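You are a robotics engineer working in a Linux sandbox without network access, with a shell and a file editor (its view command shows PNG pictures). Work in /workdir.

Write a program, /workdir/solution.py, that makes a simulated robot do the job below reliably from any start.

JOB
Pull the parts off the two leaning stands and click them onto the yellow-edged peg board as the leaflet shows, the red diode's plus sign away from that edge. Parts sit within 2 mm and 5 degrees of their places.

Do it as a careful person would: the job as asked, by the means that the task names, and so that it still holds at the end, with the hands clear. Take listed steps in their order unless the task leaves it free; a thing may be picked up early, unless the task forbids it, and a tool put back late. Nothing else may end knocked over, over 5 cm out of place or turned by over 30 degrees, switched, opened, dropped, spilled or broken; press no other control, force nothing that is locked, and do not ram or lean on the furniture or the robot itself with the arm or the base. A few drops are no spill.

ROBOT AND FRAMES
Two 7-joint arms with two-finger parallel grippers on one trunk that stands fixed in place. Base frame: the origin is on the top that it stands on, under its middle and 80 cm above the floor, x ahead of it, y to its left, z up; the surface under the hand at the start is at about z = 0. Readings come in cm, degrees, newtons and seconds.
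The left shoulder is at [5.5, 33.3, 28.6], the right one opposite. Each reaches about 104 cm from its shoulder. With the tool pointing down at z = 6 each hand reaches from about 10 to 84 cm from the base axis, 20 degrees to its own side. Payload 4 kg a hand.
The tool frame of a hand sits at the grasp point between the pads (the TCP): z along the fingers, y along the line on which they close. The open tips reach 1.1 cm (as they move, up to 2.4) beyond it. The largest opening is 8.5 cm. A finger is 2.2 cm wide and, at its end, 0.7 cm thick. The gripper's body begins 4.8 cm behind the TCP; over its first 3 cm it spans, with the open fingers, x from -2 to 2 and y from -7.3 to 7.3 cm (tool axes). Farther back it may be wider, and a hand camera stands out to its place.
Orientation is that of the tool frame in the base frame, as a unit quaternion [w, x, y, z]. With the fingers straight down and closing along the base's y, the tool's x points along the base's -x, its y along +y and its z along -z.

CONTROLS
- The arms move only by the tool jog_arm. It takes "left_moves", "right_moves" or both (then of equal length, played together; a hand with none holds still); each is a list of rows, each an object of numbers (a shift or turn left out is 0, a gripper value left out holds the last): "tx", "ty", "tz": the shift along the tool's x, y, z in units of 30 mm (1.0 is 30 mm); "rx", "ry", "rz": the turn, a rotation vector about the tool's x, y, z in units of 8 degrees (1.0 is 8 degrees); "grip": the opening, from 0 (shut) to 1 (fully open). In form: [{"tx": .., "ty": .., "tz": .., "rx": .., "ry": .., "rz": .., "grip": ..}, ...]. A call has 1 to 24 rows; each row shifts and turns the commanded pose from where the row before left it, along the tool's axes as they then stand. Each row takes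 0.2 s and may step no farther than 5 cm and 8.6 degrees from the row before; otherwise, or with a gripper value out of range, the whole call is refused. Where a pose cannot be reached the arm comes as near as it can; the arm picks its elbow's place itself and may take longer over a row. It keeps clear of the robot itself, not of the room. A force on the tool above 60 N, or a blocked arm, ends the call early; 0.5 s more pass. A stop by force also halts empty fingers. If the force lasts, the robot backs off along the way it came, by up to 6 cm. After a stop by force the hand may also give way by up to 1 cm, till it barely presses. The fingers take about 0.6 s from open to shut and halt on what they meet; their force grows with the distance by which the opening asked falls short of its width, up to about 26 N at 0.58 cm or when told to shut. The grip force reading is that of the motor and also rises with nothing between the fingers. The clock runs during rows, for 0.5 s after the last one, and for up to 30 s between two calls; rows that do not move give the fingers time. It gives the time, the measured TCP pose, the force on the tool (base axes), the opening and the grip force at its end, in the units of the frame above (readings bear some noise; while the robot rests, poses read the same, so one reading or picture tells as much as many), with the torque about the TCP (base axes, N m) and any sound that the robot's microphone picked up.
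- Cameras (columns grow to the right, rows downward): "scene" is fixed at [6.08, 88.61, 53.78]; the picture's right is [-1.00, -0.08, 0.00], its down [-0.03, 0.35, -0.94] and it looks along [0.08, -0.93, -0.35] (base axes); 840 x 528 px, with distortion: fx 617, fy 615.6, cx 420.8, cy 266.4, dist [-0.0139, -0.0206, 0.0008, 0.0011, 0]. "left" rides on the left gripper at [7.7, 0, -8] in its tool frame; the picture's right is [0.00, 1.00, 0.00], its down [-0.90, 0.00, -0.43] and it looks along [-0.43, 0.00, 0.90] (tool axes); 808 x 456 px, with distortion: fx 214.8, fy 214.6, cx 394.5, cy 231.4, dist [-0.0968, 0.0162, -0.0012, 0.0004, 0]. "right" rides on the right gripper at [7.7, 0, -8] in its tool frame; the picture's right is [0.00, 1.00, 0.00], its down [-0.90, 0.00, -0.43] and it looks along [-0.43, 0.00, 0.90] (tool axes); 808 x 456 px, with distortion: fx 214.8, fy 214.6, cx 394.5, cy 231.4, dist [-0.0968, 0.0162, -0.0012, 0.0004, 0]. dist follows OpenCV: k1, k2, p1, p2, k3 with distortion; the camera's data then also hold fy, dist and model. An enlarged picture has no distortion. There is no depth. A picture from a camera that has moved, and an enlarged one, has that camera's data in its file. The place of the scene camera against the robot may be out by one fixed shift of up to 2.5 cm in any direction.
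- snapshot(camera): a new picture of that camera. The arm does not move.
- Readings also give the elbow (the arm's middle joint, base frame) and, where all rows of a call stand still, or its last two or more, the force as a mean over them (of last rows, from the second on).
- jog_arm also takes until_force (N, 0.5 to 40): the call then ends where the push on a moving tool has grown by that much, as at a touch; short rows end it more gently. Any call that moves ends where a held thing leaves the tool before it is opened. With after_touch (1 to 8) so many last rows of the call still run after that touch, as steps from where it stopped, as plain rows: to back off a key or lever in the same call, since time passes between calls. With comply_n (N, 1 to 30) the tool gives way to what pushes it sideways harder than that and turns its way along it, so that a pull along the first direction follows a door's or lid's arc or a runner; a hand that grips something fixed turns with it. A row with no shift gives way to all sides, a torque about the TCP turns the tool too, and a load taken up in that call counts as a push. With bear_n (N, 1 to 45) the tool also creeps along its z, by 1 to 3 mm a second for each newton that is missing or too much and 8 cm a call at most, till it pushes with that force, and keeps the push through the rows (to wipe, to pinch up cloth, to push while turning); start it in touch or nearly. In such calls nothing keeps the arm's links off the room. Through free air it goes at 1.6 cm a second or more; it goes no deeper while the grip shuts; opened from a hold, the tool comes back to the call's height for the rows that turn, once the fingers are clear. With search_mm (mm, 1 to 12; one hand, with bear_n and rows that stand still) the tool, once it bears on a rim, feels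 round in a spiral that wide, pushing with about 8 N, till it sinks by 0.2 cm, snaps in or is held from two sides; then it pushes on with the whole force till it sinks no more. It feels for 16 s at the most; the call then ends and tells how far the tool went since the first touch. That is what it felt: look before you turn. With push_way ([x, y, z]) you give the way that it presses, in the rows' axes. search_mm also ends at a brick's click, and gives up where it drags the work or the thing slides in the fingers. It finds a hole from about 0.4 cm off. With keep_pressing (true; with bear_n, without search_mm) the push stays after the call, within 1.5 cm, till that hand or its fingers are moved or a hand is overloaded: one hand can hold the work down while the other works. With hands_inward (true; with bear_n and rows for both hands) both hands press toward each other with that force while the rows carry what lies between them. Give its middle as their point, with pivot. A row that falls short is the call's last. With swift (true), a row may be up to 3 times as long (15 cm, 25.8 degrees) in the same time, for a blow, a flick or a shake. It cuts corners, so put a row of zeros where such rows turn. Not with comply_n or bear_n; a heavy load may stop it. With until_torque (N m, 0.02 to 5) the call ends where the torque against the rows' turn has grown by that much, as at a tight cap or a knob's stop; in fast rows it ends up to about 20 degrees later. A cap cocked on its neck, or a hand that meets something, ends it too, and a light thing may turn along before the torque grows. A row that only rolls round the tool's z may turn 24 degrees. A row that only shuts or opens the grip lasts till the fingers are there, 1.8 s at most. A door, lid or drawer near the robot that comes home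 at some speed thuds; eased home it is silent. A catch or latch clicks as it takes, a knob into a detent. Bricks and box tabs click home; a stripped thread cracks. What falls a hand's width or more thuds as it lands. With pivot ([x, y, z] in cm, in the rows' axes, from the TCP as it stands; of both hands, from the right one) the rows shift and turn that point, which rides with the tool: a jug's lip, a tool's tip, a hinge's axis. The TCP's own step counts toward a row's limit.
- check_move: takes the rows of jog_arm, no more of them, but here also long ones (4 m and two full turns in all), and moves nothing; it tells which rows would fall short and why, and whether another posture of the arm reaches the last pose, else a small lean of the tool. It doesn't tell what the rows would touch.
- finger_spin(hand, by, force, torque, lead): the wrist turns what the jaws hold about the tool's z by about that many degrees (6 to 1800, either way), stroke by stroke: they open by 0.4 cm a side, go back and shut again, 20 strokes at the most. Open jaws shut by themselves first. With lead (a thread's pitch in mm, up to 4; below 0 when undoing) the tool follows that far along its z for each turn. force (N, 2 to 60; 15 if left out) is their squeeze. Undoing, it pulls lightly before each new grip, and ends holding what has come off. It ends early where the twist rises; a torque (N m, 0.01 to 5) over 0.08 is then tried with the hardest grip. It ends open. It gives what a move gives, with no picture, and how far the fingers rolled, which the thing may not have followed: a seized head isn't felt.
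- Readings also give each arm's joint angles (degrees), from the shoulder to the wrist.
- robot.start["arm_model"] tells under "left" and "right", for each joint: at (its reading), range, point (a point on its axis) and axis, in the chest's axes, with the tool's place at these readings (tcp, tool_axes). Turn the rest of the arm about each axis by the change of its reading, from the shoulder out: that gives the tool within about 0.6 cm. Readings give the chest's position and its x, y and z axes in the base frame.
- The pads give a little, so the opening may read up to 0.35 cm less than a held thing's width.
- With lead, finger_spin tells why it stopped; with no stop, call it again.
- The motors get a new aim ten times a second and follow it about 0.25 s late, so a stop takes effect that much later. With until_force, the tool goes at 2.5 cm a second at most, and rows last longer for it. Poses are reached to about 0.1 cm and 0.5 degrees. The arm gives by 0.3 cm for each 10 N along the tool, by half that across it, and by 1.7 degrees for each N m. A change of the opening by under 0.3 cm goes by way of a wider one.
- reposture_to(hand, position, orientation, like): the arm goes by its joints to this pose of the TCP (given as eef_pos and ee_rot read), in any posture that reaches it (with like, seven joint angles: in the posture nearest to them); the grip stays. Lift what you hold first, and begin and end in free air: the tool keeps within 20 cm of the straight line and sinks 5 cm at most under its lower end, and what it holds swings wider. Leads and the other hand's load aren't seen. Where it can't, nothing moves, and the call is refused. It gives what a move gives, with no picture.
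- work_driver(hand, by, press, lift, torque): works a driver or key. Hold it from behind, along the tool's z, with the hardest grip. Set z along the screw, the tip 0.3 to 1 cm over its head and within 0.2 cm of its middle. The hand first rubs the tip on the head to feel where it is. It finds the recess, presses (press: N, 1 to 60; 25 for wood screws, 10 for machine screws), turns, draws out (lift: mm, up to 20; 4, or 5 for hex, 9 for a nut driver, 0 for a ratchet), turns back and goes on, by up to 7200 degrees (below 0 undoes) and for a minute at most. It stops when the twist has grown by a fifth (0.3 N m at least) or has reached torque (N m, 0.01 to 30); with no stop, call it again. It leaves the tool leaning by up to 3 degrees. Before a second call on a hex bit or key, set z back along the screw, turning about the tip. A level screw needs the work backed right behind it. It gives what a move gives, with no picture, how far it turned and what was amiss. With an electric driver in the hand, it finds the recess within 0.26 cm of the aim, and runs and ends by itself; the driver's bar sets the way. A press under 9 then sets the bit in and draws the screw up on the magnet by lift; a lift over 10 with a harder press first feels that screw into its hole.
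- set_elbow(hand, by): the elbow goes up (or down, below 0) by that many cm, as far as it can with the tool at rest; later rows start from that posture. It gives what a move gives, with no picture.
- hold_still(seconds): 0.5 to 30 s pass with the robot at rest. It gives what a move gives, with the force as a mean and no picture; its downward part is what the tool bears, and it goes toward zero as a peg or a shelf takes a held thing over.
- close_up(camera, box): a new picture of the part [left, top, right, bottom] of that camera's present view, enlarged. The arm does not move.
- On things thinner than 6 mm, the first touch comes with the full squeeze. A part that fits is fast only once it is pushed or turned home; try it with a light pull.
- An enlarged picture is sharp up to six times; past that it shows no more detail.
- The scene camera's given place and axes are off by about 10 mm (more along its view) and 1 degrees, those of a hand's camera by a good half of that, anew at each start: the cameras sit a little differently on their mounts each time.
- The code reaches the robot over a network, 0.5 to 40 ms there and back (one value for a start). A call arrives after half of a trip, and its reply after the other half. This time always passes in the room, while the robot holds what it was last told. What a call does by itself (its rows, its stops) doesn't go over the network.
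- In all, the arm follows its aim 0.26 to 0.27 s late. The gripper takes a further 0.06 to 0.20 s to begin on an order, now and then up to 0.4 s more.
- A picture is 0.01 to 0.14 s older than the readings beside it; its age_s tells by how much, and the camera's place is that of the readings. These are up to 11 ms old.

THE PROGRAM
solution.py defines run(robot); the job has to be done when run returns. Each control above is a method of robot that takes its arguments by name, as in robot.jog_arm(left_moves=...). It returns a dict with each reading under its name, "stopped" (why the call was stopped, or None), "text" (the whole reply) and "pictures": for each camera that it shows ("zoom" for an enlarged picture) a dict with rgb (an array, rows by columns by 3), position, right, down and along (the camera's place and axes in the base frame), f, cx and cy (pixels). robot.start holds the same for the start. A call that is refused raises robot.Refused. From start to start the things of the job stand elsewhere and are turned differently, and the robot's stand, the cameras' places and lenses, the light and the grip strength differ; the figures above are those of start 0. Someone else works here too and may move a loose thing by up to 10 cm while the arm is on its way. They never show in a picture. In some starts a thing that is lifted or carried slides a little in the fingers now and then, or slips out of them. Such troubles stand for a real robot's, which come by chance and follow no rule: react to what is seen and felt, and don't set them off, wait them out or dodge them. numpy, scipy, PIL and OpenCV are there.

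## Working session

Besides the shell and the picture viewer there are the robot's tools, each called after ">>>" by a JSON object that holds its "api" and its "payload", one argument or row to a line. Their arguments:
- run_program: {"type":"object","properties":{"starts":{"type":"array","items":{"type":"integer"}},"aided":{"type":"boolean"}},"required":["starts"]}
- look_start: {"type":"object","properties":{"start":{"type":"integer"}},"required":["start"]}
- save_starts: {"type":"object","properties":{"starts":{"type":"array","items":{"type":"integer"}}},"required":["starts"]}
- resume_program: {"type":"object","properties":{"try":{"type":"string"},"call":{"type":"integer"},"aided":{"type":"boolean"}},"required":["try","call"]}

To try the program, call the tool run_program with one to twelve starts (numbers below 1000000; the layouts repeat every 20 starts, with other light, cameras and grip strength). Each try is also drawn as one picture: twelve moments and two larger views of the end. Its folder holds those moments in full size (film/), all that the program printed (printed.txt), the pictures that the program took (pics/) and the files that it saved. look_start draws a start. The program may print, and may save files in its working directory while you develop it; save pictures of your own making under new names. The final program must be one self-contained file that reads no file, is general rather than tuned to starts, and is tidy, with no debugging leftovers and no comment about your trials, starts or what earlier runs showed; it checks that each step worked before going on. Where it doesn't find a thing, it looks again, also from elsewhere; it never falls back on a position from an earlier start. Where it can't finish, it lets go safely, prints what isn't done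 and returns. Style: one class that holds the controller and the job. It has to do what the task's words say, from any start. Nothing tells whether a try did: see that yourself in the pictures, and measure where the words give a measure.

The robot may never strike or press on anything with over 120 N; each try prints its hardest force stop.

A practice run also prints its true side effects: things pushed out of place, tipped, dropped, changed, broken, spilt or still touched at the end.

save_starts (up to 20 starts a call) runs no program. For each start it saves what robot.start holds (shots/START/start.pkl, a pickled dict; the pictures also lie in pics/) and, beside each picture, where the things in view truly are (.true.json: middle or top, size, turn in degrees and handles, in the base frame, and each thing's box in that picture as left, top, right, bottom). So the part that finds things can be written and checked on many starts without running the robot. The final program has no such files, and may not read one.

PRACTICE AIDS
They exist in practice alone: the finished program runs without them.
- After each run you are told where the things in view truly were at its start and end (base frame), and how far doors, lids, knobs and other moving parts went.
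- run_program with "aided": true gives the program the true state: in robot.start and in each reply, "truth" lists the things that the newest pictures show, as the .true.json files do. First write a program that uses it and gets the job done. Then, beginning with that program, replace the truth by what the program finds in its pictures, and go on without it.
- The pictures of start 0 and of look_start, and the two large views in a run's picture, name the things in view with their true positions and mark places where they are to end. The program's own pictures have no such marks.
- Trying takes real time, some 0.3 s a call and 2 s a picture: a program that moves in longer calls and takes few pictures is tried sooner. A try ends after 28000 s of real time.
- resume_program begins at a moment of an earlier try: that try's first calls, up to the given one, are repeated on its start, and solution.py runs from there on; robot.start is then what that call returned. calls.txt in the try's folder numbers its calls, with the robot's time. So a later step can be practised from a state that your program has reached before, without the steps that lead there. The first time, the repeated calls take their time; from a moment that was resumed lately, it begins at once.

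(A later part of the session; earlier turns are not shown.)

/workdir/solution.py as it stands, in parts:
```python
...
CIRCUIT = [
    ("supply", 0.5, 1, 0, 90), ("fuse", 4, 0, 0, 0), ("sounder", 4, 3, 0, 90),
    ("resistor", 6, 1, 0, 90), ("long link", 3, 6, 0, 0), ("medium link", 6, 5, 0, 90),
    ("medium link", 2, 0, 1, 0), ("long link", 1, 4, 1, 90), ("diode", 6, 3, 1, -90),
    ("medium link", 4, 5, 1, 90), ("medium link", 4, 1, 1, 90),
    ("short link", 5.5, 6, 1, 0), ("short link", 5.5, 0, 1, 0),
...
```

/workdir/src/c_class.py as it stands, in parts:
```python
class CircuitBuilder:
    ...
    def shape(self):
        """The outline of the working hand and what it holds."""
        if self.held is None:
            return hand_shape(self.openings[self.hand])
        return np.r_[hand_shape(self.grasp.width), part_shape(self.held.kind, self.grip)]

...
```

>>> {"api": "run_program", "payload": {
  "starts": [200,201,202,203,204,205,206,207,208,209,210,211],
  "aided": false
}}

```text
start 200: the program ran to its end; ended at 830 s after 540 calls; force stops 0; side effects: none; picture: runs/037_start200/film.png
truly, at the start (base frame, cm): yellow-edged peg board middle [33.6, 6.7, 0.8], turned -91.0 degrees; supply block middle [17.5, 31.2, 5.4], turned -93.0 degrees; fuse card middle [17.4, 21.4, 4.8], turned -3.0 degrees; sounder card middle [29.0, 32.0, 13.5], turned -3.0 degrees; resistor card middle [28.7, 26.4, 13.5], turned -3.0 degrees; long link middle [23.9, -7.6, 6.5], turned -2.0 degrees; medium link middle [32.7, -8.0, 13.4], turned -2.0 degrees; diode card middle [28.4, 20.8, 13.5], turned -3.0 degrees; long link middle [23.7, -13.2, 6.5], turned -2.0 degrees; medium link middle [32.5, -13.6, 13.4], turned -2.0 degrees; medium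 link middle [21.2, -18.7, 4.8], turned -2.0 degrees; medium link middle [32.3, -19.2, 13.4], turned -2.0 degrees; short link middle [23.1, 23.9, 9.1], turned -3.0 degrees; short link middle [26.8, -19.0, 9.1], turned -2.0 degrees; link stand middle [27.4, -13.4, 7.8], turned -92.0 degrees; leaflet middle [60.3, 5.8, 13.3], turned -90.0 degrees
truly, at the end (base frame, cm): yellow-edged peg board middle [33.6, 6.7, 0.8], turned -91.0 degrees; supply block middle [28.5, 13.9, 2.5], turned -91.0 degrees; fuse card middle [25.5, 4.1, 1.7], turned -91.0 degrees; sounder card middle [33.9, 3.9, 1.8], turned -1.0 degrees; resistor card middle [28.2, -1.5, 1.8], turned -1.0 degrees; long link middle [42.4, 6.5, 1.7], turned -92.0 degrees; medium link middle [39.3, -1.8, 1.7], turned -1.0 degrees; diode card middle [33.8, -1.7, 2.5], turned 178.0 degrees; long link middle [36.9, 12.3, 2.4], turned 179.0 degrees; medium link middle [39.5, 3.8, 2.4], turned 179.0 degrees; medium link middle [25.6, 9.7, 2.4], turned 89.0 degrees; medium link middle [28.3, 4.1, 2.4], turned 178.0 degrees; short link middle [25.4, -0.1, 2.4], turned 89.0 degrees; short link middle [42.2, -0.5, 2.4], turned -91.0 degrees; fan switch middle [25.1, 59.3, 2.4], slid to 0.0 (shut 0.0, open 0.6); battery block middle [27.9, 63.2, 1.6], turned -90.0 degrees
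truly, parts that move: fan turns from 0 (shut) to 360 (open) degrees: -0 at the start, -0 to -0 on the way, -0 at the end; fan switch slides from 0 (shut) to 6 (open) mm: 0 at the start, 0 to 0 on the way, 0 at the end

start 201: the program ran to its end; ended at 2095 s after 1163 calls; force stops 0; side effects: none; picture: runs/037_start201/film.png
truly, at the start (base frame, cm): yellow-edged peg board middle [36.3, 36.5, 0.8], turned -89.0 degrees; supply block middle [18.2, 61.1, 5.4], turned -89.0 degrees; fuse card middle [18.8, 51.3, 4.8], turned 1.0 degrees; sounder card middle [29.7, 62.6, 13.5], turned 1.0 degrees; resistor card middle [29.7, 57.0, 13.5], turned 1.0 degrees; long link middle [18.2, 19.6, 6.5], turned 7.0 degrees; medium link middle [27.0, 20.7, 13.4], turned 7.0 degrees; diode card middle [29.9, 51.4, 13.5], turned 1.0 degrees; long link middle [18.9, 14.0, 6.5], turned 7.0 degrees; medium link middle [27.7, 15.1, 13.4], turned 7.0 degrees; medium link middle [17.4, 8.2, 4.8], turned 7.0 degrees; medium link middle [28.4, 9.6, 13.4], turned 7.0 degrees; short link middle [24.3, 54.2, 9.1], turned 1.0 degrees; short link middle [22.9, 8.9, 9.1], turned 7.0 degrees; red diode module middle [64.3, -6.4, 15.3], turned 180.0 degrees; two-stud link middle [49.2, 2.9, 0.7], turned 10.0 degrees
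truly, at the end (base frame, cm): yellow-edged peg board middle [36.3, 36.6, 0.8], turned -89.0 degrees; supply block middle [30.9, 43.5, 2.5], turned -89.0 degrees; fuse card middle [28.2, 33.7, 1.7], turned -89.0 degrees; sounder card middle [36.6, 33.8, 1.8], turned 1.0 degrees; resistor card middle [31.1, 28.1, 1.8], turned 1.0 degrees; long link middle [39.3, 42.2, 2.4], turned -179.0 degrees; medium link middle [31.0, 33.7, 2.4], turned -179.0 degrees; diode card middle [36.7, 28.2, 2.5], turned -179.0 degrees; long link middle [45.0, 36.7, 1.7], turned -89.0 degrees; medium link middle [42.2, 33.9, 2.4], turned -179.0 degrees; medium link middle [28.2, 39.3, 2.4], turned -89.0 degrees; medium link middle [42.3, 28.3, 1.7], turned -179.0 degrees; short link middle [28.3, 29.5, 2.4], turned 91.0 degrees; short link middle [45.1, 29.7, 2.4], turned -90.0 degrees; module stand middle [24.6, 57.0, 7.8], turned -89.0 degrees; reed switch module middle [25.1, 72.2, 1.6], turned -90.0 degrees
truly, parts that move: slide switch slides from 0 (shut) to 6 (open) mm: 0 at the start, 0 to 0 on the way, 0 at the end; fan turns from 0 (shut) to 360 (open) degrees: -0 at the start, -0 to -0 on the way, -0 at the end

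start 202: the program ran to its end; ended at 739 s after 517 calls; force stops 0; side effects: none; picture: runs/037_start202/film.png
truly, at the start (base frame, cm): yellow-edged peg board middle [29.2, 6.5, 0.8], turned -90.0 degrees; supply block middle [30.3, 31.4, 5.4], turned -86.0 degrees; fuse card middle [31.4, 21.6, 4.8], turned 4.0 degrees; sounder card middle [41.7, 33.5, 13.5], turned 4.0 degrees; resistor card middle [42.1, 27.9, 13.5], turned 4.0 degrees; long link middle [24.9, -8.0, 6.5], turned -2.0 degrees; medium link middle [33.7, -8.3, 13.4], turned -2.0 degrees; diode card middle [42.4, 22.3, 13.5], turned 4.0 degrees; long link middle [24.7, -13.6, 6.5], turned -2.0 degrees; medium link middle [33.5, -13.9, 13.4], turned -2.0 degrees; medium link middle [22.3, -19.1, 4.8], turned -2.0 degrees; medium link middle [33.3, -19.5, 13.4], turned -2.0 degrees; short link middle [36.8, 24.8, 9.1], turned 4.0 degrees; short link middle [27.8, -19.3, 9.1], turned -2.0 degrees; module stand middle [37.0, 27.6, 7.8], turned -86.0 degrees; three-stud link middle [52.5, 43.0, 0.9], turned -93.0 degrees
truly, at the end (base frame, cm): yellow-edged peg board middle [29.2, 6.4, 0.8], turned -90.0 degrees; supply block middle [23.9, 13.4, 2.5], turned -90.0 degrees; fuse card middle [21.1, 3.6, 1.7], turned -90.0 degrees; sounder card middle [29.5, 3.6, 1.8], turned 0.0 degrees; resistor card middle [23.9, -2.0, 1.8], turned 0.0 degrees; long link middle [32.3, 12.0, 2.4], turned -180.0 degrees; medium link middle [23.9, 3.6, 2.4], turned -180.0 degrees; diode card middle [29.5, -2.0, 2.5], turned -180.0 degrees; long link middle [37.9, 6.4, 1.7], turned 90.0 degrees; medium link middle [21.1, 9.2, 2.4], turned 90.0 degrees; medium link middle [35.1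, -2.0, 1.7], turned 0.0 degrees; medium link middle [35.1, 3.6, 2.4], turned -180.0 degrees; short link middle [21.1, -0.6, 2.4], turned -90.0 degrees; short link middle [37.9, -0.6, 2.4], turned 90.0 degrees; fan switch middle [25.1, 59.3, 2.4], slid to 0.0 (shut 0.0, open 0.6); battery block middle [27.9, 63.2, 1.6], turned -90.0 degrees
truly, parts that move: fan switch slides from 0 (shut) to 6 (open) mm: 0 at the start, 0 to 0 on the way, 0 at the end

start 203: the program ran to its end; ended at 1211 s after 764 calls; force stops 0; side effects: none; picture: runs/037_start203/film.png
truly, at the start (base frame, cm): yellow-edged peg board middle [31.1, 32.3, 0.8], turned -96.0 degrees; supply block middle [27.1, 58.4, 5.4], turned -92.0 degrees; fuse card middle [27.2, 48.6, 4.8], turned -2.0 degrees; sounder card middle [38.6, 59.4, 13.5], turned -2.0 degrees; resistor card middle [38.4, 53.8, 13.5], turned -2.0 degrees; long link middle [29.2, 14.9, 6.5], turned 6.0 degrees; medium link middle [37.9, 15.8, 13.4], turned 6.0 degrees; diode card middle [38.2, 48.2, 13.5], turned -2.0 degrees; long link middle [29.7, 9.3, 6.5], turned 6.0 degrees; medium link middle [38.5, 10.3, 13.4], turned 6.0 degrees; medium link middle [28.1, 3.6, 4.8], turned 6.0 degrees; medium link middle [39.1, 4.7, 13.4], turned 6.0 degrees; short link middle [32.8, 51.2, 9.1], turned -2.0 degrees; short link middle [33.6, 4.1, 9.1], turned 6.0 degrees; link stand middle [33.4, 9.7, 7.8], turned -84.0 degrees; power lead middle [35.5, 0.0, 1.0]
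truly, at the end (base frame, cm): yellow-edged peg board middle [31.1, 32.0, 0.8], turned -96.0 degrees; supply block middle [26.6, 39.5, 2.5], turned -96.0 degrees; fuse card middle [22.8, 30.1, 1.7], turned -96.0 degrees; sounder card middle [31.2, 29.2, 1.8], turned -6.0 degrees; resistor card middle [25.0, 24.2, 1.8], turned -6.0 degrees; long link middle [34.8, 37.3, 2.4], turned -6.0 degrees; medium link middle [36.7, 28.7, 2.4], turned 174.0 degrees; diode card middle [30.6, 23.7, 2.5], turned 174.0 degrees; long link middle [39.8, 31.2, 1.7], turned -96.0 degrees; medium link middle [23.4, 35.6, 2.4], turned -96.0 degrees; medium link middle [25.6, 29.8, 2.4], turned 175.0 degrees; medium link middle [36.2, 23.1, 1.7], turned -5.0 degrees; short link middle [22.4, 25.9, 2.4], turned -96.0 degrees; short link middle [39.1, 24.2, 2.4], turned -96.0 degrees; reed switch module middle [25.1, 67.2, 1.6], turned -90.0 degrees; three-stud link middle [30.7, 67.2, 1.6], turned -90.0 degrees
truly, parts that move: fan turns from 0 (shut) to 360 (open) degrees: -0 at the start, -0 to -0 on the way, -0 at the end

start 204: the program ran to its end; ended at 1063 s after 643 calls; force stops 0; side effects: none; picture: runs/037_start204/film.png
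truly, at the start (base frame, cm): yellow-edged peg board middle [23.2, 25.6, 0.8], turned 95.0 degrees; supply block middle [16.7, 50.7, 5.4], turned -86.0 degrees; fuse card middle [17.8, 40.9, 4.8], turned 4.0 degrees; sounder card middle [28.1, 52.8, 13.5], turned 4.0 degrees; resistor card middle [28.4, 47.2, 13.5], turned 4.0 degrees; long link middle [15.2, 10.1, 6.5], turned 5.0 degrees; medium link middle [24.0, 10.9, 13.4], turned 5.0 degrees; diode card middle [28.8, 41.6, 13.5], turned 4.0 degrees; long link middle [15.7, 4.6, 6.5], turned 5.0 degrees; medium link middle [24.5, 5.3, 13.4], turned 5.0 degrees; medium link middle [13.9, -1.2, 4.8], turned 5.0 degrees; medium link middle [24.9, -0.3, 13.4], turned 5.0 degrees; short link middle [23.1, 44.1, 9.1], turned 4.0 degrees; short link middle [19.4, -0.8, 9.1], turned 5.0 degrees; link stand middle [19.3, 4.9, 7.8], turned -85.0 degrees; power lead middle [30.5, -5.0, 1.0]
truly, at the end (base frame, cm): yellow-edged peg board middle [23.1, 25.5, 0.8], turned 95.0 degrees; supply block middle [29.0, 19.0, 2.5], turned 95.0 degrees; fuse card middle [31.0, 29.0, 1.7], turned 94.0 degrees; sounder card middle [22.6, 28.3, 1.8], turned -175.0 degrees; resistor card middle [27.7, 34.3, 1.8], turned -175.0 degrees; long link middle [14.4, 24.8, 1.7], turned 95.0 degrees; medium link middle [16.5, 33.4, 1.7], turned 5.0 degrees; diode card middle [22.1, 33.9, 2.5], turned 5.0 degrees; long link middle [20.5, 19.7, 2.4], turned -175.0 degrees; medium link middle [31.4, 23.4, 2.4], turned -85.0 degrees; medium link middle [28.2, 28.7, 2.4], turned 5.0 degrees; medium link middle [17.0, 27.8, 2.4], turned -175.0 degrees; short link middle [30.6, 33.2, 2.4], turned -86.0 degrees; short link middle [13.9, 31.8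, 2.4], turned -86.0 degrees; fan middle [28.5, 70.6, 4.0], turned to -0.0 degrees (shut 0.0, open 360.0); speed knob middle [20.1, 73.4, 2.5], turned to -0.0 degrees (shut 0.0, open 180.0)
truly, parts that move: fan turns from 0 (shut) to 360 (open) degrees: -0 at the start, -0 to -0 on the way, -0 at the end; speed knob turns from 0 (shut) to 180 (open) degrees: -0 at the start, -0 to -0 on the way, -0 at the end

start 205: the program ran to its end; ended at 819 s after 527 calls; force stops 0; side effects: none; picture: runs/037_start205/film.png
truly, at the start (base frame, cm): yellow-edged peg board middle [36.7, 6.2, 0.8], turned -84.0 degrees; supply block middle [21.5, 31.0, 5.4], turned -87.0 degrees; fuse card middle [22.6, 21.2, 4.8], turned 3.0 degrees; sounder card middle [32.9, 33.0, 13.5], turned 3.0 degrees; resistor card middle [33.2, 27.4, 13.5], turned 3.0 degrees; long link middle [18.8, -9.9, 6.5], turned 0.0 degrees; medium link middle [27.6, -10.0, 13.4], turned 0.0 degrees; diode card middle [33.5, 21.9, 13.5], turned 3.0 degrees; long link middle [18.7, -15.5, 6.5], turned 0.0 degrees; medium link middle [27.6, -15.6, 13.4], turned 0.0 degrees; medium link middle [16.5, -21.1, 4.8], turned 0.0 degrees; medium link middle [27.5, -21.2, 13.4], turned 0.0 degrees; short link middle [27.9, 24.3, 9.1], turned 3.0 degrees; short link middle [22.0, -21.2, 9.1], turned 0.0 degrees; three-stud link middle [52.5, 43.0, 0.9], turned -93.0 degrees; module stand middle [28.1, 27.1, 7.8], turned -87.0 degrees
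truly, at the end (base frame, cm): yellow-edged peg board middle [36.7, 6.2, 0.8], turned -84.0 degrees; supply block middle [30.7, 12.7, 2.5], turned -85.0 degrees; fuse card middle [29.0, 2.6, 1.7], turned -84.0 degrees; sounder card middle [37.3, 3.5, 1.8], turned 6.0 degrees; resistor card middle [32.3, -2.7, 1.8], turned 6.0 degrees; long link middle [39.2, 12.1, 2.4], turned -174.0 degrees; medium link middle [42.9, 4.0, 2.4], turned -175.0 degrees; diode card middle [37.9, -2.1, 2.5], turned -174.0 degrees; long link middle [45.4, 7.1, 1.7], turned 96.0 degrees; medium link middle [28.4, 8.2, 2.4], turned 96.0 degrees; medium link middle [43.5, -1.5, 1.7], turned -174.0 degrees; medium link middle [31.7, 2.9, 2.4], turned -174.0 degrees; short link middle [29.4, -1.6, 2.4], turned 96.0 degrees; short link middle [46.1, 0.1, 2.4], turned 96.0 degrees; battery block middle [27.9, 63.2, 1.6], turned -90.0 degrees; fan switch module middle [25.1, 59.0, 1.6], turned -90.0 degrees

start 206: the program ran to its end; ended at 748 s after 532 calls; force stops 0; side effects: none; picture: runs/037_start206/film.png
truly, at the start (base frame, cm): yellow-edged peg board middle [30.4, 5.9, 0.8], turned -87.0 degrees; supply block middle [29.9, 31.5, 5.4], turned -97.0 degrees; fuse card middle [29.2, 21.7, 4.8], turned -7.0 degrees; sounder card middle [41.5, 31.5, 13.5], turned -7.0 degrees; resistor card middle [40.8, 26.0, 13.5], turned -7.0 degrees; long link middle [28.8, -9.3, 6.5], turned 3.0 degrees; medium link middle [37.6, -8.9, 13.4], turned 3.0 degrees; diode card middle [40.2, 20.4, 13.5], turned -7.0 degrees; long link middle [29.1, -14.9, 6.5], turned 3.0 degrees; medium link middle [37.9, -14.5, 13.4], turned 3.0 degrees; medium link middle [27.1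, -20.6, 4.8], turned 3.0 degrees; medium link middle [38.1, -20.1, 13.4], turned 3.0 degrees; short link middle [35.0, 23.8, 9.1], turned -7.0 degrees; short link middle [32.6, -20.4, 9.1], turned 3.0 degrees; module stand middle [35.7, 26.5, 7.8], turned -97.0 degrees; leaflet middle [59.1, 9.6, 13.3], turned -86.0 degrees
truly, at the end (base frame, cm): yellow-edged peg board middle [30.2, 5.9, 0.8], turned -87.0 degrees; supply block middle [24.7, 12.6, 2.5], turned -88.0 degrees; fuse card middle [22.3, 2.7, 1.7], turned -87.0 degrees; sounder card middle [30.7, 3.1, 1.8], turned 3.0 degrees; resistor card middle [25.4, -2.8, 1.8], turned 3.0 degrees; long link middle [33.1, 11.6, 2.4], turned -177.0 degrees; medium link middle [22.1, 8.3, 2.4], turned 93.0 degrees; diode card middle [31.0, -2.5, 2.5], turned -177.0 degrees; long link middle [39.0, 6.3, 1.7], turned 93.0 degrees; medium link middle [36.3, 3.4, 2.4], turned -177.0 degrees; medium link middle [36.6, -2.2, 1.7], turned 3.0 degrees; medium link middle [25.1, 2.8, 2.4], turned -177.0 degrees; short link middle [39.3, -0.7, 2.4], turned -87.0 degrees; short link middle [22.5, -1.5, 2.4], turned 92.0 degrees; battery block middle [27.9, 63.2, 1.6], turned -90.0 degrees; fan switch module middle [25.1, 59.0, 1.6], turned -90.0 degrees
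truly, parts that move: fan switch slides from 0 (shut) to 6 (open) mm: 0 at the start, 0 to 0 on the way, 0 at the end

start 207: the program ran to its end; ended at 787 s after 553 calls; force stops 0; side effects: none; picture: runs/037_start207/film.png
truly, at the start (base frame, cm): yellow-edged peg board middle [27.8, 6.7, 0.8], turned -8.0 degrees; supply block middle [26.9, 33.6, 5.4], turned -92.0 degrees; fuse card middle [27.1, 23.8, 4.8], turned -2.0 degrees; sounder card middle [38.5, 34.6, 13.5], turned -2.0 degrees; resistor card middle [38.3, 29.0, 13.5], turned -2.0 degrees; long link middle [24.7, -8.9, 6.5], turned -3.0 degrees; medium link middle [33.5, -9.5, 13.4], turned -3.0 degrees; diode card middle [38.1, 23.4, 13.5], turned -2.0 degrees; long link middle [24.4, -14.5, 6.5], turned -3.0 degrees; medium link middle [33.2, -15.0, 13.4], turned -3.0 degrees; medium link middle [21.8, -20.0, 4.8], turned -3.0 degrees; medium link middle [32.8, -20.6, 13.4], turned -3.0 degrees; short link middle [32.7, 26.4, 9.1], turned -2.0 degrees; short link middle [27.3, -20.3, 9.1], turned -3.0 degrees; module stand middle [33.2, 29.2, 7.8], turned -92.0 degrees; link stand middle [28.0, -14.7, 7.8], turned -93.0 degrees
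truly, at the end (base frame, cm): yellow-edged peg board middle [27.8, 6.6, 0.8], turned -8.0 degrees; supply block middle [20.1, 2.4, 2.5], turned -9.0 degrees; fuse card middle [29.3, -1.8, 1.7], turned -8.0 degrees; sounder card middle [30.6, 6.5, 1.8], turned 82.0 degrees; resistor card middle [35.3, 0.2, 1.8], turned 81.0 degrees; long link middle [29.0, 15.2, 1.7], turned 172.0 degrees; medium link middle [31.4, 12.1, 2.4], turned -98.0 degrees; diode card middle [36.1, 5.7, 2.5], turned -99.0 degrees; long link middle [22.7, 10.5, 2.4], turned 82.0 degrees; medium link middle [23.8, -1.0, 2.4], turned 172.0 degrees; medium link middle [36.9, 11.2, 1.7], turned 82.0 degrees; medium link middle [29.8, 1.0, 2.4], turned 82.0 degrees; short link middle [33.5, -2.4, 2.4], turned 172.0 degrees; short link middle [36.0, 14.2, 2.4], turned 172.0 degrees; fan switch middle [25.1, 59.3, 2.4], slid to 0.0 (shut 0.0, open 0.6); battery block middle [27.9, 63.2, 1.6], turned -90.0 degrees
truly, parts that move: fan switch slides from 0 (shut) to 6 (open) mm: 0 at the start, 0 to 0 on the way, 0 at the end

start 208: the program ran to its end; ended at 759 s after 517 calls; force stops 0; side effects: none; picture: runs/037_start208/film.png
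truly, at the start (base frame, cm): yellow-edged peg board middle [39.3, 6.2, 0.8], turned 92.0 degrees; supply block middle [26.6, 29.8, 5.4], turned -83.0 degrees; fuse card middle [28.3, 20.1, 4.8], turned 7.0 degrees; sounder card middle [37.9, 32.6, 13.5], turned 7.0 degrees; resistor card middle [38.5, 27.0, 13.5], turned 7.0 degrees; long link middle [29.6, -7.7, 6.5], turned -4.0 degrees; medium link middle [38.4, -8.4, 13.4], turned -4.0 degrees; diode card middle [39.2, 21.5, 13.5], turned 7.0 degrees; long link middle [29.2, -13.3, 6.5], turned -4.0 degrees; medium link middle [38.0, -14.0, 13.4], turned -4.0 degrees; medium link middle [26.6, -18.8, 4.8], turned -4.0 degrees; medium link middle [37.6, -19.6, 13.4], turned -4.0 degrees; short link middle [33.4, 23.6, 9.1], turned 7.0 degrees; short link middle [32.1, -19.2, 9.1], turned -4.0 degrees; link stand middle [32.9, -13.6, 7.8], turned -94.0 degrees; module stand middle [33.5, 26.4, 7.8], turned -83.0 degrees
truly, at the end (base frame, cm): yellow-edged peg board middle [39.3, 6.1, 0.8], turned 91.0 degrees; supply block middle [44.7, -0.7, 2.5], turned 91.0 degrees; fuse card middle [47.3, 9.1, 1.7], turned 91.0 degrees; sounder card middle [38.9, 8.9, 1.8], turned -179.0 degrees; resistor card middle [44.4, 14.7, 1.8], turned -179.0 degrees; long link middle [30.6, 5.9, 1.7], turned -89.0 degrees; medium link middle [44.5, 9.1, 2.4], turned -179.0 degrees; diode card middle [38.8, 14.5, 2.5], turned 2.0 degrees; long link middle [36.3, 0.5, 2.4], turned -178.0 degrees; medium link middle [33.3, 8.8, 2.4], turned -179.0 degrees; medium link middle [47.4, 3.5, 2.4], turned 91.0 degrees; medium link middle [33.2, 14.4, 1.7], turned 2.0 degrees; short link middle [47.2, 13.3, 2.4], turned 91.0 degrees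; short link middle [30.4, 12.9, 2.4], turned 91.0 degrees; battery block middle [27.9, 63.2, 1.6], turned -90.0 degrees; fan switch module middle [25.1, 59.0, 1.6], turned -90.0 degrees
truly, parts that move: fan switch slides from 0 (shut) to 6 (open) mm: 0 at the start, 0 to 0 on the way, 0 at the end

start 209: the program ran to its end; ended at 855 s after 553 calls; force stops 0; side effects: none; picture: runs/037_start209/film.png
truly, at the start (base frame, cm): yellow-edged peg board middle [32.7, 6.0, 0.8], turned -87.0 degrees; supply block middle [16.7, 30.7, 5.4], turned -92.0 degrees; fuse card middle [16.8, 20.8, 4.8], turned -2.0 degrees; sounder card middle [28.2, 31.6, 13.5], turned -2.0 degrees; resistor card middle [28.0, 26.0, 13.5], turned -2.0 degrees; long link middle [24.7, -8.8, 6.5], turned -5.0 degrees; medium link middle [33.5, -9.5, 13.4], turned -5.0 degrees; diode card middle [27.8, 20.4, 13.5], turned -2.0 degrees; long link middle [24.2, -14.3, 6.5], turned -5.0 degrees; medium link middle [33.0, -15.1, 13.4], turned -5.0 degrees; medium link middle [21.6, -19.7, 4.8], turned -5.0 degrees; medium link middle [32.5, -20.7, 13.4], turned -5.0 degrees; short link middle [22.4, 23.4, 9.1], turned -2.0 degrees; short link middle [27.0, -20.2, 9.1], turned -5.0 degrees; link stand middle [27.9, -14.7, 7.8], turned -95.0 degrees; leaflet middle [58.3, 4.9, 13.3], turned -91.0 degrees
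truly, at the end (base frame, cm): yellow-edged peg board middle [32.7, 6.1, 0.8], turned -87.0 degrees; supply block middle [27.0, 12.7, 2.5], turned -86.0 degrees; fuse card middle [24.8, 2.8, 1.7], turned -87.0 degrees; sounder card middle [33.2, 3.3, 1.8], turned 3.0 degrees; resistor card middle [27.9, -2.6, 1.8], turned 3.0 degrees; long link middle [35.5, 11.8, 2.4], turned -176.0 degrees; medium link middle [38.8, 3.6, 2.4], turned -177.0 degrees; diode card middle [33.5, -2.3, 2.5], turned -177.0 degrees; long link middle [41.4, 6.6, 1.7], turned 94.0 degrees; medium link middle [24.5, 8.4, 2.4], turned 93.0 degrees; medium link middle [39.1, -2.0, 1.7], turned -177.0 degrees; medium link middle [27.6, 3.0, 2.4], turned -177.0 degrees; short link middle [25.0, -1.4, 2.4], turned 93.0 degrees; short link middle [41.8, -0.4, 2.4], turned -87.0 degrees; battery block middle [27.9, 63.2, 1.6], turned -90.0 degrees; fan switch module middle [25.1, 59.0, 1.6], turned -90.0 degrees
truly, parts that move: fan switch slides from 0 (shut) to 6 (open) mm: 0 at the start, 0 to 0 on the way, 0 at the end

start 210: the program ran to its end; ended at 818 s after 557 calls; force stops 0; side effects: none; picture: runs/037_start210/film.png
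truly, at the start (base frame, cm): yellow-edged peg board middle [30.2, 6.8, 0.8], turned -91.0 degrees; supply block middle [27.5, 30.8, 5.4], turned -91.0 degrees; fuse card middle [27.8, 21.0, 4.8], turned -1.0 degrees; sounder card middle [39.1, 31.9, 13.5], turned -1.0 degrees; resistor card middle [38.9, 26.3, 13.5], turned -1.0 degrees; long link middle [28.3, -9.2, 6.5], turned 9.0 degrees; medium link middle [37.1, -7.8, 13.4], turned 9.0 degrees; diode card middle [38.8, 20.7, 13.5], turned -1.0 degrees; long link middle [29.2, -14.7, 6.5], turned 9.0 degrees; medium link middle [37.9, -13.3, 13.4], turned 9.0 degrees; medium link middle [27.9, -20.6, 4.8], turned 9.0 degrees; medium link middle [38.8, -18.8, 13.4], turned 9.0 degrees; short link middle [33.4, 23.7, 9.1], turned -1.0 degrees; short link middle [33.4, -19.7, 9.1], turned 9.0 degrees; link stand middle [32.8, -14.1, 7.8], turned -81.0 degrees; leaflet middle [60.6, 8.5, 13.3], turned -87.0 degrees
truly, at the end (base frame, cm): yellow-edged peg board middle [30.1, 6.9, 0.8], turned -91.0 degrees; supply block middle [24.9, 14.0, 2.5], turned -92.0 degrees; fuse card middle [21.9, 4.2, 1.7], turned -91.0 degrees; sounder card middle [30.3, 4.1, 1.8], turned -1.0 degrees; resistor card middle [24.6, -1.4, 1.8], turned -1.0 degrees; long link middle [33.3, 12.4, 2.4], turned 179.0 degrees; medium link middle [35.8, -1.6, 1.7], turned 179.0 degrees; diode card middle [30.2, -1.5, 2.5], turned 179.0 degrees; long link middle [38.8, 6.7, 1.7], turned 89.0 degrees; medium link middle [22.1, 9.8, 2.4], turned 89.0 degrees; medium link middle [24.7, 4.2, 2.4], turned 179.0 degrees; medium link middle [35.9, 4.0, 2.4], turned 179.0 degrees; short link middle [21.9, 0.0, 2.4], turned -90.0 degrees;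 short link middle [38.7, -0.3, 2.4], turned 88.0 degrees; battery block middle [27.9, 63.2, 1.6], turned -90.0 degrees; fan switch module middle [25.1, 59.0, 1.6], turned -90.0 degrees
truly, parts that move: fan switch slides from 0 (shut) to 6 (open) mm: 0 at the start, 0 to 0 on the way, 0 at the end

start 211: the program ran to its end; ended at 1076 s after 655 calls; force stops 0; side effects: none; picture: runs/037_start211/film.png
truly, at the start (base frame, cm): yellow-edged peg board middle [29.0, 29.1, 0.8], turned -91.0 degrees; supply block middle [24.3, 57.9, 5.4], turned -98.0 degrees; fuse card middle [23.5, 48.2, 4.8], turned -8.0 degrees; sounder card middle [35.9, 57.8, 13.5], turned -8.0 degrees; resistor card middle [35.1, 52.3, 13.5], turned -8.0 degrees; long link middle [21.0, 14.4, 6.5], turned 4.0 degrees; medium link middle [29.8, 15.0, 13.4], turned 4.0 degrees; diode card middle [34.4, 46.7, 13.5], turned -8.0 degrees; long link middle [21.4, 8.8, 6.5], turned 4.0 degrees; medium link middle [30.2, 9.4, 13.4], turned 4.0 degrees; medium link middle [19.6, 3.1, 4.8], turned 4.0 degrees; medium link middle [30.6, 3.8, 13.4], turned 4.0 degrees; short link middle [29.3, 50.2, 9.1], turned -8.0 degrees; short link middle [25.1, 3.4, 9.1], turned 4.0 degrees; module stand middle [30.1, 52.9, 7.8], turned -98.0 degrees; link stand middle [25.1, 9.0, 7.8], turned -86.0 degrees
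truly, at the end (base frame, cm): yellow-edged peg board middle [29.1, 28.8, 0.8], turned -91.0 degrees; supply block middle [23.9, 35.9, 2.5], turned -91.0 degrees; fuse card middle [20.9, 26.1, 1.7], turned -91.0 degrees; sounder card middle [29.3, 26.0, 1.8], turned -1.0 degrees; resistor card middle [23.6, 20.5, 1.8], turned -1.0 degrees; long link middle [37.8, 28.6, 1.7], turned -91.0 degrees; medium link middle [34.8, 20.3, 1.7], turned 179.0 degrees; diode card middle [29.2, 20.4, 2.5], turned 179.0 degrees; long link middle [32.3, 34.3, 2.4], turned 179.0 degrees; medium link middle [21.0, 31.7, 2.4], turned -91.0 degrees; medium link middle [23.7, 26.1, 2.4], turned -1.0 degrees; medium link middle [34.9, 25.9, 2.4], turned 179.0 degrees; short link middle [20.9, 21.9, 2.4], turned -90.0 degrees; short link middle [37.7, 21.6, 2.4], turned -91.0 degrees; fan middle [28.5, 75.6, 4.0], turned to -0.0 degrees (shut 0.0, open 360.0); three-stud link middle [25.7, 67.2, 1.6], turned -90.0 degrees
truly, parts that move: fan turns from 0 (shut) to 360 (open) degrees: -0 at the start, -0 to -0 on the way, -0 at the end; slide switch slides from 0 (shut) to 6 (open) mm: 0 at the start, 0 to 0 on the way, 0 at the end
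```

```bash
cd /workdir; ls runs/037_start201; for d in runs/037_*; do echo "$d printed: $(wc -c < $d/printed.txt) $(head -c 200 $d/printed.txt)"; done; cmp solution.py final_v1.py && echo same; head -c 600 runs/037_start201/calls.txt; grep -rl "truly" runs/037_start201 | head
```

```text
calls.txt
film
film.png
pics
printed.txt
solution.py
runs/037_start200 printed: 0 
runs/037_start201 printed: 0 
runs/037_start202 printed: 0 
runs/037_start203 printed: 0 
runs/037_start204 printed: 0 
runs/037_start205 printed: 0 
runs/037_start206 printed: 0 
runs/037_start207 printed: 0 
runs/037_start208 printed: 0 
runs/037_start209 printed: 0 
runs/037_start210 printed: 0 
runs/037_start211 printed: 0 
same
1 7.7 s reposture_to
2 16.4 s reposture_to
3 16.4 s snapshot
4 16.5 s close_up
5 17.2 s check_move
6 20.3 s jog_arm
7 21.1 s set_elbow
8 21.9 s jog_arm
9 21.9 s close_up
10 22.4 s snapshot
11 22.6 s check_move
12 27.9 s jog_arm
13 28.7 s set_elbow
14 29.4 s jog_arm
15 29.4 s close_up
16 29.8 s snapshot
17 30.2 s check_move
18 35.6 s jog_arm
19 38.1 s jog_arm
20 39.0 s set_elbow
21 39.7 s jog_arm
22 39.7 s close_up
23 40.1 s snapshot
24 40.3 s check_move
25 42.5 s jog_arm
26 43.3 s set_elbow
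27 44.0 s jog_arm
28 44.1 s close_up
29 44.6 s snapshot
30 44.9 s check_move
31 50.2 s jog_arm
32 54.1 s
```

View /workdir/runs/037_start201/film.png

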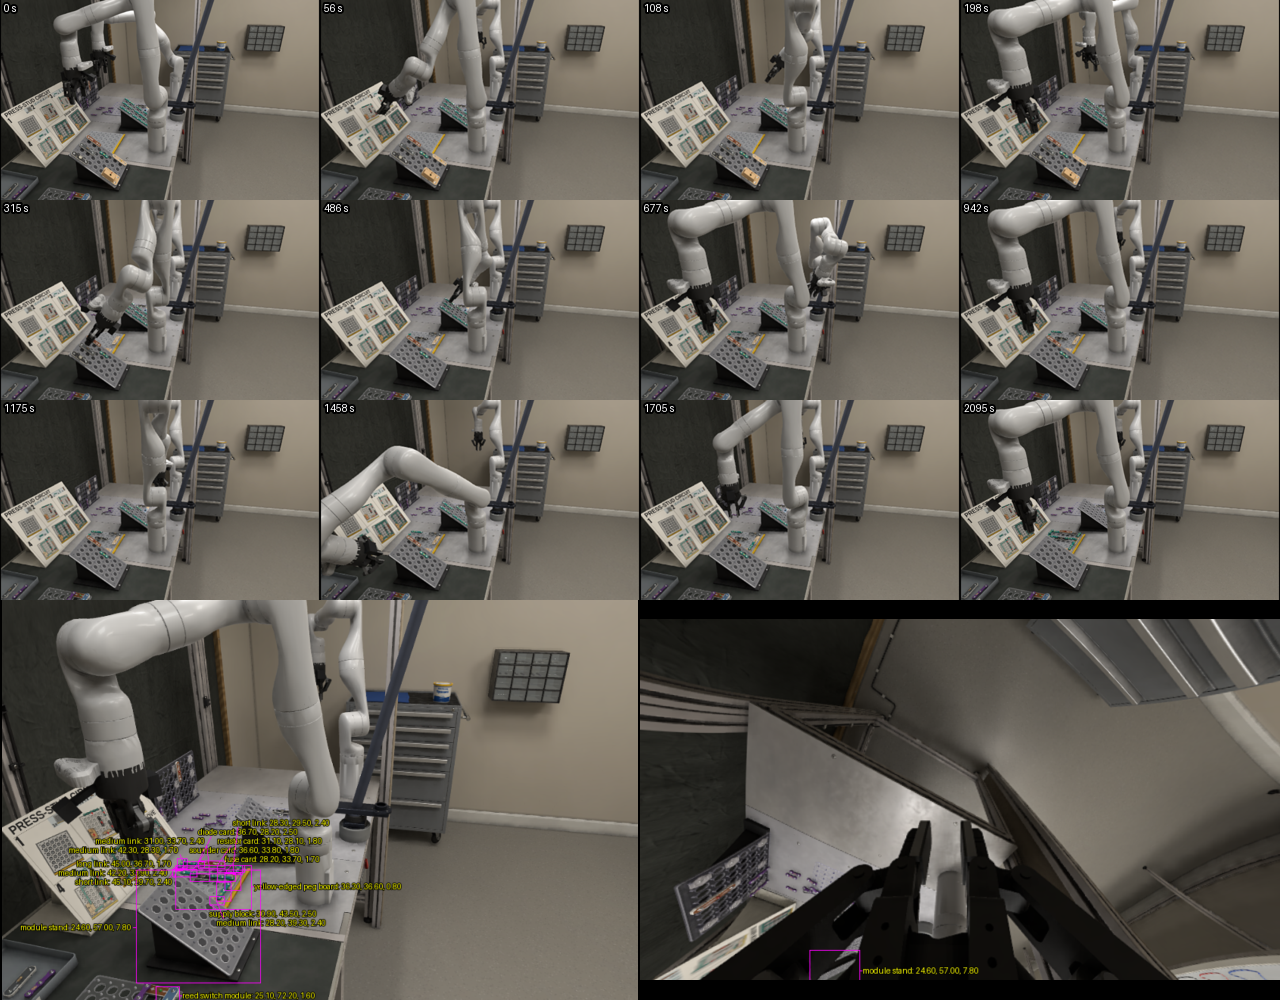

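```bash
cd /workdir; cat > chk37.py <<'E'
import numpy as np
from solution import CIRCUIT
N=dict(S='supply',F='fuse',O='sounder',R='resistor',L='long link',M='medium link',D='diode',H='short link')
T={
200:"33.6 6.7 -91;S 28.5 13.9 2.5 -91;F 25.5 4.1 1.7 -91;O 33.9 3.9 1.8 -1;R 28.2 -1.5 1.8 -1;L 42.4 6.5 1.7 -92;M 39.3 -1.8 1.7 -1;D 33.8 -1.7 2.5 178;L 36.9 12.3 2.4 179;M 39.5 3.8 2.4 179;M 25.6 9.7 2.4 89;M 28.3 4.1 2.4 178;H 25.4 -0.1 2.4 89;H 42.2 -0.5 2.4 -91",
201:"36.3 36.6 -89;S 30.9 43.5 2.5 -89;F 28.2 33.7 1.7 -89;O 36.6 33.8 1.8 1;R 31.1 28.1 1.8 1;L 39.3 42.2 2.4 -179;M 31.0 33.7 2.4 -179;D 36.7 28.2 2.5 -179;L 45.0 36.7 1.7 -89;M 42.2 33.9 2.4 -179;M 28.2 39.3 2.4 -89;M 42.3 28.3 1.7 -179;H 28.3 29.5 2.4 91;H 45.1 29.7 2.4 -90",
202:"29.2 6.4 -90;S 23.9 13.4 2.5 -90;F 21.1 3.6 1.7 -90;O 29.5 3.6 1.8 0;R 23.9 -2.0 1.8 0;L 32.3 12.0 2.4 -180;M 23.9 3.6 2.4 -180;D 29.5 -2.0 2.5 -180;L 37.9 6.4 1.7 90;M 21.1 9.2 2.4 90;M 35.1 -2.0 1.7 0;M 35.1 3.6 2.4 -180;H 21.1 -0.6 2.4 -90;H 37.9 -0.6 2.4 90",
203:"31.1 32.0 -96;S 26.6 39.5 2.5 -96;F 22.8 30.1 1.7 -96;O 31.2 29.2 1.8 -6;R 25.0 24.2 1.8 -6;L 34.8 37.3 2.4 -6;M 36.7 28.7 2.4 174;D 30.6 23.7 2.5 174;L 39.8 31.2 1.7 -96;M 23.4 35.6 2.4 -96;M 25.6 29.8 2.4 175;M 36.2 23.1 1.7 -5;H 22.4 25.9 2.4 -96;H 39.1 24.2 2.4 -96",
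204:"23.1 25.5 95;S 29.0 19.0 2.5 95;F 31.0 29.0 1.7 94;O 22.6 28.3 1.8 -175;R 27.7 34.3 1.8 -175;L 14.4 24.8 1.7 95;M 16.5 33.4 1.7 5;D 22.1 33.9 2.5 5;L 20.5 19.7 2.4 -175;M 31.4 23.4 2.4 -85;M 28.2 28.7 2.4 5;M 17.0 27.8 2.4 -175;H 30.6 33.2 2.4 -86;H 13.9 31.8 2.4 -86",
205:"36.7 6.2 -84;S 30.7 12.7 2.5 -85;F 29.0 2.6 1.7 -84;O 37.3 3.5 1.8 6;R 32.3 -2.7 1.8 6;L 39.2 12.1 2.4 -174;M 42.9 4.0 2.4 -175;D 37.9 -2.1 2.5 -174;L 45.4 7.1 1.7 96;M 28.4 8.2 2.4 96;M 43.5 -1.5 1.7 -174;M 31.7 2.9 2.4 -174;H 29.4 -1.6 2.4 96;H 46.1 0.1 2.4 96",
206:"30.2 5.9 -87;S 24.7 12.6 2.5 -88;F 22.3 2.7 1.7 -87;O 30.7 3.1 1.8 3;R 25.4 -2.8 1.8 3;L 33.1 11.6 2.4 -177;M 22.1 8.3 2.4 93;D 31.0 -2.5 2.5 -177;L 39.0 6.3 1.7 93;M 36.3 3.4 2.4 -177;M 36.6 -2.2 1.7 3;M 25.1 2.8 2.4 -177;H 39.3 -0.7 2.4 -87;H 22.5 -1.5 2.4 92",
207:"27.8 6.6 -8;S 20.1 2.4 2.5 -9;F 29.3 -1.8 1.7 -8;O 30.6 6.5 1.8 82;R 35.3 0.2 1.8 81;L 29.0 15.2 1.7 172;M 31.4 12.1 2.4 -98;D 36.1 5.7 2.5 -99;L 22.7 10.5 2.4 82;M 23.8 -1.0 2.4 172;M 36.9 11.2 1.7 82;M 29.8 1.0 2.4 82;H 33.5 -2.4 2.4 172;H 36.0 14.2 2.4 172",
208:"39.3 6.1 91;S 44.7 -0.7 2.5 91;F 47.3 9.1 1.7 91;O 38.9 8.9 1.8 -179;R 44.4 14.7 1.8 -179;L 30.6 5.9 1.7 -89;M 44.5 9.1 2.4 -179;D 38.8 14.5 2.5 2;L 36.3 0.5 2.4 -178;M 33.3 8.8 2.4 -179;M 47.4 3.5 2.4 91;M 33.2 14.4 1.7 2;H 47.2 13.3 2.4 91;H 30.4 12.9 2.4 91",
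209:"32.7 6.1 -87;S 27.0 12.7 2.5 -86;F 24.8 2.8 1.7 -87;O 33.2 3.3 1.8 3;R 27.9 -2.6 1.8 3;L 35.5 11.8 2.4 -176;M 38.8 3.6 2.4 -177;D 33.5 -2.3 2.5 -177;L 41.4 6.6 1.7 94;M 24.5 8.4 2.4 93;M 39.1 -2.0 1.7 -177;M 27.6 3.0 2.4 -177;H 25.0 -1.4 2.4 93;H 41.8 -0.4 2.4 -87",
210:"30.1 6.9 -91;S 24.9 14.0 2.5 -92;F 21.9 4.2 1.7 -91;O 30.3 4.1 1.8 -1;R 24.6 -1.4 1.8 -1;L 33.3 12.4 2.4 179;M 35.8 -1.6 1.7 179;D 30.2 -1.5 2.5 179;L 38.8 6.7 1.7 89;M 22.1 9.8 2.4 89;M 24.7 4.2 2.4 179;M 35.9 4.0 2.4 179;H 21.9 0.0 2.4 -90;H 38.7 -0.3 2.4 88",
211:"29.1 28.8 -91;S 23.9 35.9 2.5 -91;F 20.9 26.1 1.7 -91;O 29.3 26.0 1.8 -1;R 23.6 20.5 1.8 -1;L 37.8 28.6 1.7 -91;M 34.8 20.3 1.7 179;D 29.2 20.4 2.5 179;L 32.3 34.3 2.4 179;M 21.0 31.7 2.4 -91;M 23.7 26.1 2.4 -1;M 34.9 25.9 2.4 179;H 20.9 21.9 2.4 -90;H 37.7 21.6 2.4 -91"}
for n,t in T.items():
    b,*ps=t.split(';');bx,by,a=map(float,b.split());r=np.radians(a);R=np.array([[np.cos(r),-np.sin(r)],[np.sin(r),np.cos(r)]])
    ps=[(N[p[0]],*map(float,p.split()[1:])) for p in ps];wd=wa=wz=0;used=set()
    for name,c,row,lv,h in CIRCUIT:
        w=np.array([bx,by])+R@np.array([(c-3)*2.8,(row-3)*2.8+.3])
        d,i=min((np.hypot(p[1]-w[0],p[2]-w[1]),i) for i,p in enumerate(ps) if p[0]==name);used.add(i);p=ps[i]
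        m=180 if 'link' in name else 360;e=(p[4]-a-h+90*(name=='supply')+m/2)%m-m/2
        wd=max(wd,d);wa=max(wa,abs(e));wz=max(wz,abs(p[3]-(2.5 if name=='supply' else 1.75+.68*lv)))
    print(n,len(used),'parts; worst mm %.1f, deg %.0f, height mm %.1f'%(10*wd,wa,10*wz))
E
python chk37.py; rm -rf __pycache__; for n in 201 203 204 211; do echo "== $n"; ls runs/037_start$n/pics | wc -l; ls runs/037_start$n/pics | head -3;  awk '$4=="snapshot"{printf "%s(%ds) ",$1,$2}' runs/037_start$n/calls.txt; echo; done; head -3 runs/037_start201/calls.txt | cat -A | head -3
```

```text
200 13 parts; worst mm 1.3, deg 1, height mm 0.7
201 13 parts; worst mm 0.6, deg 1, height mm 0.7
202 13 parts; worst mm 0.0, deg 0, height mm 0.7
203 13 parts; worst mm 1.3, deg 1, height mm 0.7
204 13 parts; worst mm 1.1, deg 1, height mm 0.7
205 13 parts; worst mm 0.9, deg 1, height mm 0.7
206 13 parts; worst mm 1.6, deg 1, height mm 0.7
207 13 parts; worst mm 1.5, deg 1, height mm 0.7
208 13 parts; worst mm 1.2, deg 1, height mm 0.7
209 13 parts; worst mm 1.2, deg 1, height mm 0.7
210 13 parts; worst mm 0.7, deg 1, height mm 0.7
211 13 parts; worst mm 0.7, deg 1, height mm 0.7
== 201
362
000_left.json
000_left.png
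000_right.json
3(16s) 10(22s) 16(29s) 23(40s) 29(44s) 35(55s) 41(66s) 50(84s) 56(108s) 80(169s) 86(178s) 93(187s) 99(193s) 329(561s) 935(1700s) 940(1706s) 
== 203
220
000_left.json
000_left.png
000_right.json
3(15s) 10(20s) 16(28s) 23(38s) 29(42s) 34(47s) 39(56s) 50(85s) 57(104s) 66(122s) 72(130s) 78(137s) 84(144s) 273(422s) 
== 204
180
000_left.json
000_left.png
000_right.json
3(15s) 11(20s) 17(28s) 24(41s) 31(50s) 38(61s) 50(87s) 55(96s) 62(117s) 71(136s) 77(143s) 83(152s) 89(158s) 
== 211
194
000_left.json
000_left.png
000_right.json
3(15s) 8(19s) 15(24s) 21(31s) 28(41s) 34(46s) 39(49s) 44(58s) 55(90s) 62(108s) 71(127s) 77(134s) 84(144s) 90(149s) 113(184s) 
1 7.7 s reposture_to$
2 16.4 s reposture_to$
3 16.4 s snapshot$
```

```bash
cd /workdir; ls runs/037_start201/pics | sed -n '7,14p' | tr '\n' ' '; echo; cat > ev37.py <<'E'
import glob,re
for d in sorted(glob.glob('runs/037_*')):
    C=[l.split() for l in open(d+'/calls.txt')];ch=dict(close_up='Z',snapshot='S',check_move='c',jog_arm='j',set_elbow='e',reposture_to='R')
    s=''.join(ch.get(c[3],'?') for c in C)
    print(d[-3:],'zooms',s.count('Z'),'late snaps',[i+1 for i,x in enumerate(s) if x=='S' and i>100],'searches',[(m.start()+1,m.end(),m.group().count('Z'),C[m.start()][1]) for m in re.finditer(r'(?:R{0,2}c+j{0,4}ej?Z){5,}',s)])
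    if d[-3:] in('204','211'): print(s[90:])
E
python ev37.py; cat mont.py
```

```text
005_left.json 005_left.png 006_zoom.json 006_zoom.png 012_zoom.json 012_zoom.png 013_left.json 013_left.png 
200 zooms 67 late snaps [] searches []
201 zooms 162 late snaps [329, 935, 940] searches [(331, 370, 8, '563.0'), (377, 492, 22, '627.4'), (552, 688, 24, '942.4'), (694, 782, 18, '1303.2'), (840, 869, 6, '1541.6')]
202 zooms 67 late snaps [] searches []
203 zooms 93 late snaps [273] searches [(275, 305, 6, '422.7'), (362, 391, 6, '573.1'), (444, 474, 6, '710.2')]
204 zooms 74 late snaps [] searches []
jejRRjcjjejZcjjjjjjjjcjjejjZcjjjjjcjjejZcjjjjjjjjcjjejZcjZjjjjjjjjcjZjcjjejRcjjejZcjjjjjjcjjjejcjjejZcjjjjjcjjjejZcjjjjjjjcjjejZcjZjjjjjjjcjZjcjjjjejZcjjjjjcjjjejcjejZcjZjjjjjjcjZjcjeRcjjejZcjjjjjjcjjjejcjejZcjZcjZcjZjjjjjcjZcjejRRjcjejZcjjjjjcjjjejZcjZjjjjjcjZjcjeZcjjjjjcjjejZcjZjjjjcjZjcjjejZcjjjjjcjjejZcjZjjjjjjjcjZjcjjejZcjjjjjjjjcjjjejZcjZjjjjjcjZjcjejZcjjjjjjjjcjjjejZcjZcjZcjZjjjjjcjZjcjejZcjjjjjjjjcjjjejZcjZjjjjjjjjcjZcjejRRjcjejZcjjjjjcjjejZcjZjjjjjcjZcjjejRRjcjejZcjjjjjcjjejZcjZjjjjjjjcjZcjejRRjcjejZcjjjjjjjjcjjejZcjZcjZcjZjjjjjjjcjZcjejR
205 zooms 70 late snaps [] searches []
206 zooms 65 late snaps [] searches []
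207 zooms 67 late snaps [] searches []
208 zooms 64 late snaps [] searches []
209 zooms 69 late snaps [] searches []
210 zooms 72 late snaps [158, 163] searches [(168, 193, 5, '223.5')]
211 zooms 79 late snaps [113] searches [(115, 151, 7, '185.3')]
cjejRRjcjeZcjjjjjcjjcjSZcjejZcjejZcjjejZcjjjeZcjejZcjejZcjejZcjjjjjcjjejZcjZjjjjjjcjZjcjejZcjjjjjjjcjjejZcjZjjjjcjZjcjjejZcjjjjjjcjjejZcjZjjjjjjcjZjcjjejZcjjjjjjcjjjjejZcjjjjcjjjejRRjcjejZcjjjjjcjjejZcjZjjjjcjZjcjjejZcjjjjjcjjejZcjZjjjjjcjZcjjejRRjcjjeZcjjjjjjjjcjjjejZcjZcjZcjZjjjjcjZcjejRRjcjejZcjjjjjcjjejZcjZjjjjcjZjcjjejZcjjjjjjcjjjejZcjZjjjjjjcjZcjejRRjcjejZcjjjjjcjjjejcjejZcjjjjcjjejRRjcjejZcjjjjjcjjejZcjZjjjjcjZjcjjejZcjjjjjjjjcjjjejZcjZjjjjcjZjcjjjejZcjjjjjcjjejZcjZcjZcjZjjjjcjZjcjjejZcjjjjjjjjcjjejZcjZjjjjjcjZcjjejRRjcjejZcjjjjjjcjjejZcjZjjjjjcjZcjejR
import sys,cv2,numpy as np
def mont(files,out,cols=2,scale=1.0):
    ims=[cv2.imread(f) if isinstance(f,str) else f for f in files]
    ims=[cv2.resize(i,None,fx=scale,fy=scale,interpolation=cv2.INTER_AREA if scale<1 else cv2.INTER_CUBIC) if scale!=1 else i for i in ims]
    h=max(i.shape[0] for i in ims);w=max(i.shape[1] for i in ims)
    rows=(len(ims)+cols-1)//cols
    M=np.zeros((rows*h,cols*w,3),np.uint8)
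    for k,i in enumerate(ims):
        if i.ndim==2: i=cv2.cvtColor(i,cv2.COLOR_GRAY2BGR)
        M[(k//cols)*h:(k//cols)*h+i.shape[0],(k%cols)*w:(k%cols)*w+i.shape[1]]=i
    cv2.imwrite(out,M)
if __name__=='__main__':
    mont(sys.argv[4:],sys.argv[1],int(sys.argv[2]),float(sys.argv[3]))
```

```bash
cd /workdir; cat > m37.py <<'E'
import glob,cv2,sys,os
from mont import mont
def pics(n,lo,hi):
    out=[]
    for f in sorted(glob.glob(f'runs/037_start{n}/pics/*.png'),key=lambda f:int(os.path.basename(f).split('_')[0])):
        k=int(os.path.basename(f).split('_')[0])
        if lo<=k<=hi:
            im=cv2.imread(f);s=min(320/im.shape[1],240/im.shape[0]);im=cv2.resize(im,None,fx=s,fy=s,interpolation=cv2.INTER_AREA)
            cv2.putText(im,f'{n}:{k}',(4,16),0,.55,(0,255,255),2);out.append(im)
    return out
if __name__=='__main__':
    a=pics(201,0,9999);print(len(a),sorted(os.listdir('runs/037_start201/pics'),key=lambda f:int(f.split('_')[0]))[-2:])
E
python m37.py; cat runs/037_start201/pics/$(ls runs/037_start201/pics | grep zoom.json | head -1) | head -c 500; echo; ls runs/037_start201/pics | grep -v zoom | grep png | tr '\n' ' '; echo; for n in 203 210 211; do ls runs/037_start$n/pics | grep -v zoom | grep png | tail -3| tr '\n' ' '; echo; done
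```

```text
181 ['1222_zoom.json', '1222_zoom.png']
{"position": [44.89, 3.81, 39.92], "right": [-0.5997, -0.8003, -0.0013], "down": [-0.7222, 0.5404, 0.4317], "along": [-0.3447, 0.2599, -0.902], "f": 669.6, "cx": 702.8, "cy": 190.4, "age_s": 0.109}
000_left.png 000_right.png 000_scene.png 005_left.png 013_left.png 020_left.png 028_left.png 035_left.png 043_left.png 051_left.png 062_left.png 070_left.png 099_right.png 1001_left.png 106_right.png 114_right.png 120_right.png 369_right.png 995_left.png 
096_right.png 103_right.png 310_left.png 
092_right.png 185_right.png 191_right.png 
102_right.png 109_right.png 135_left.png 
```

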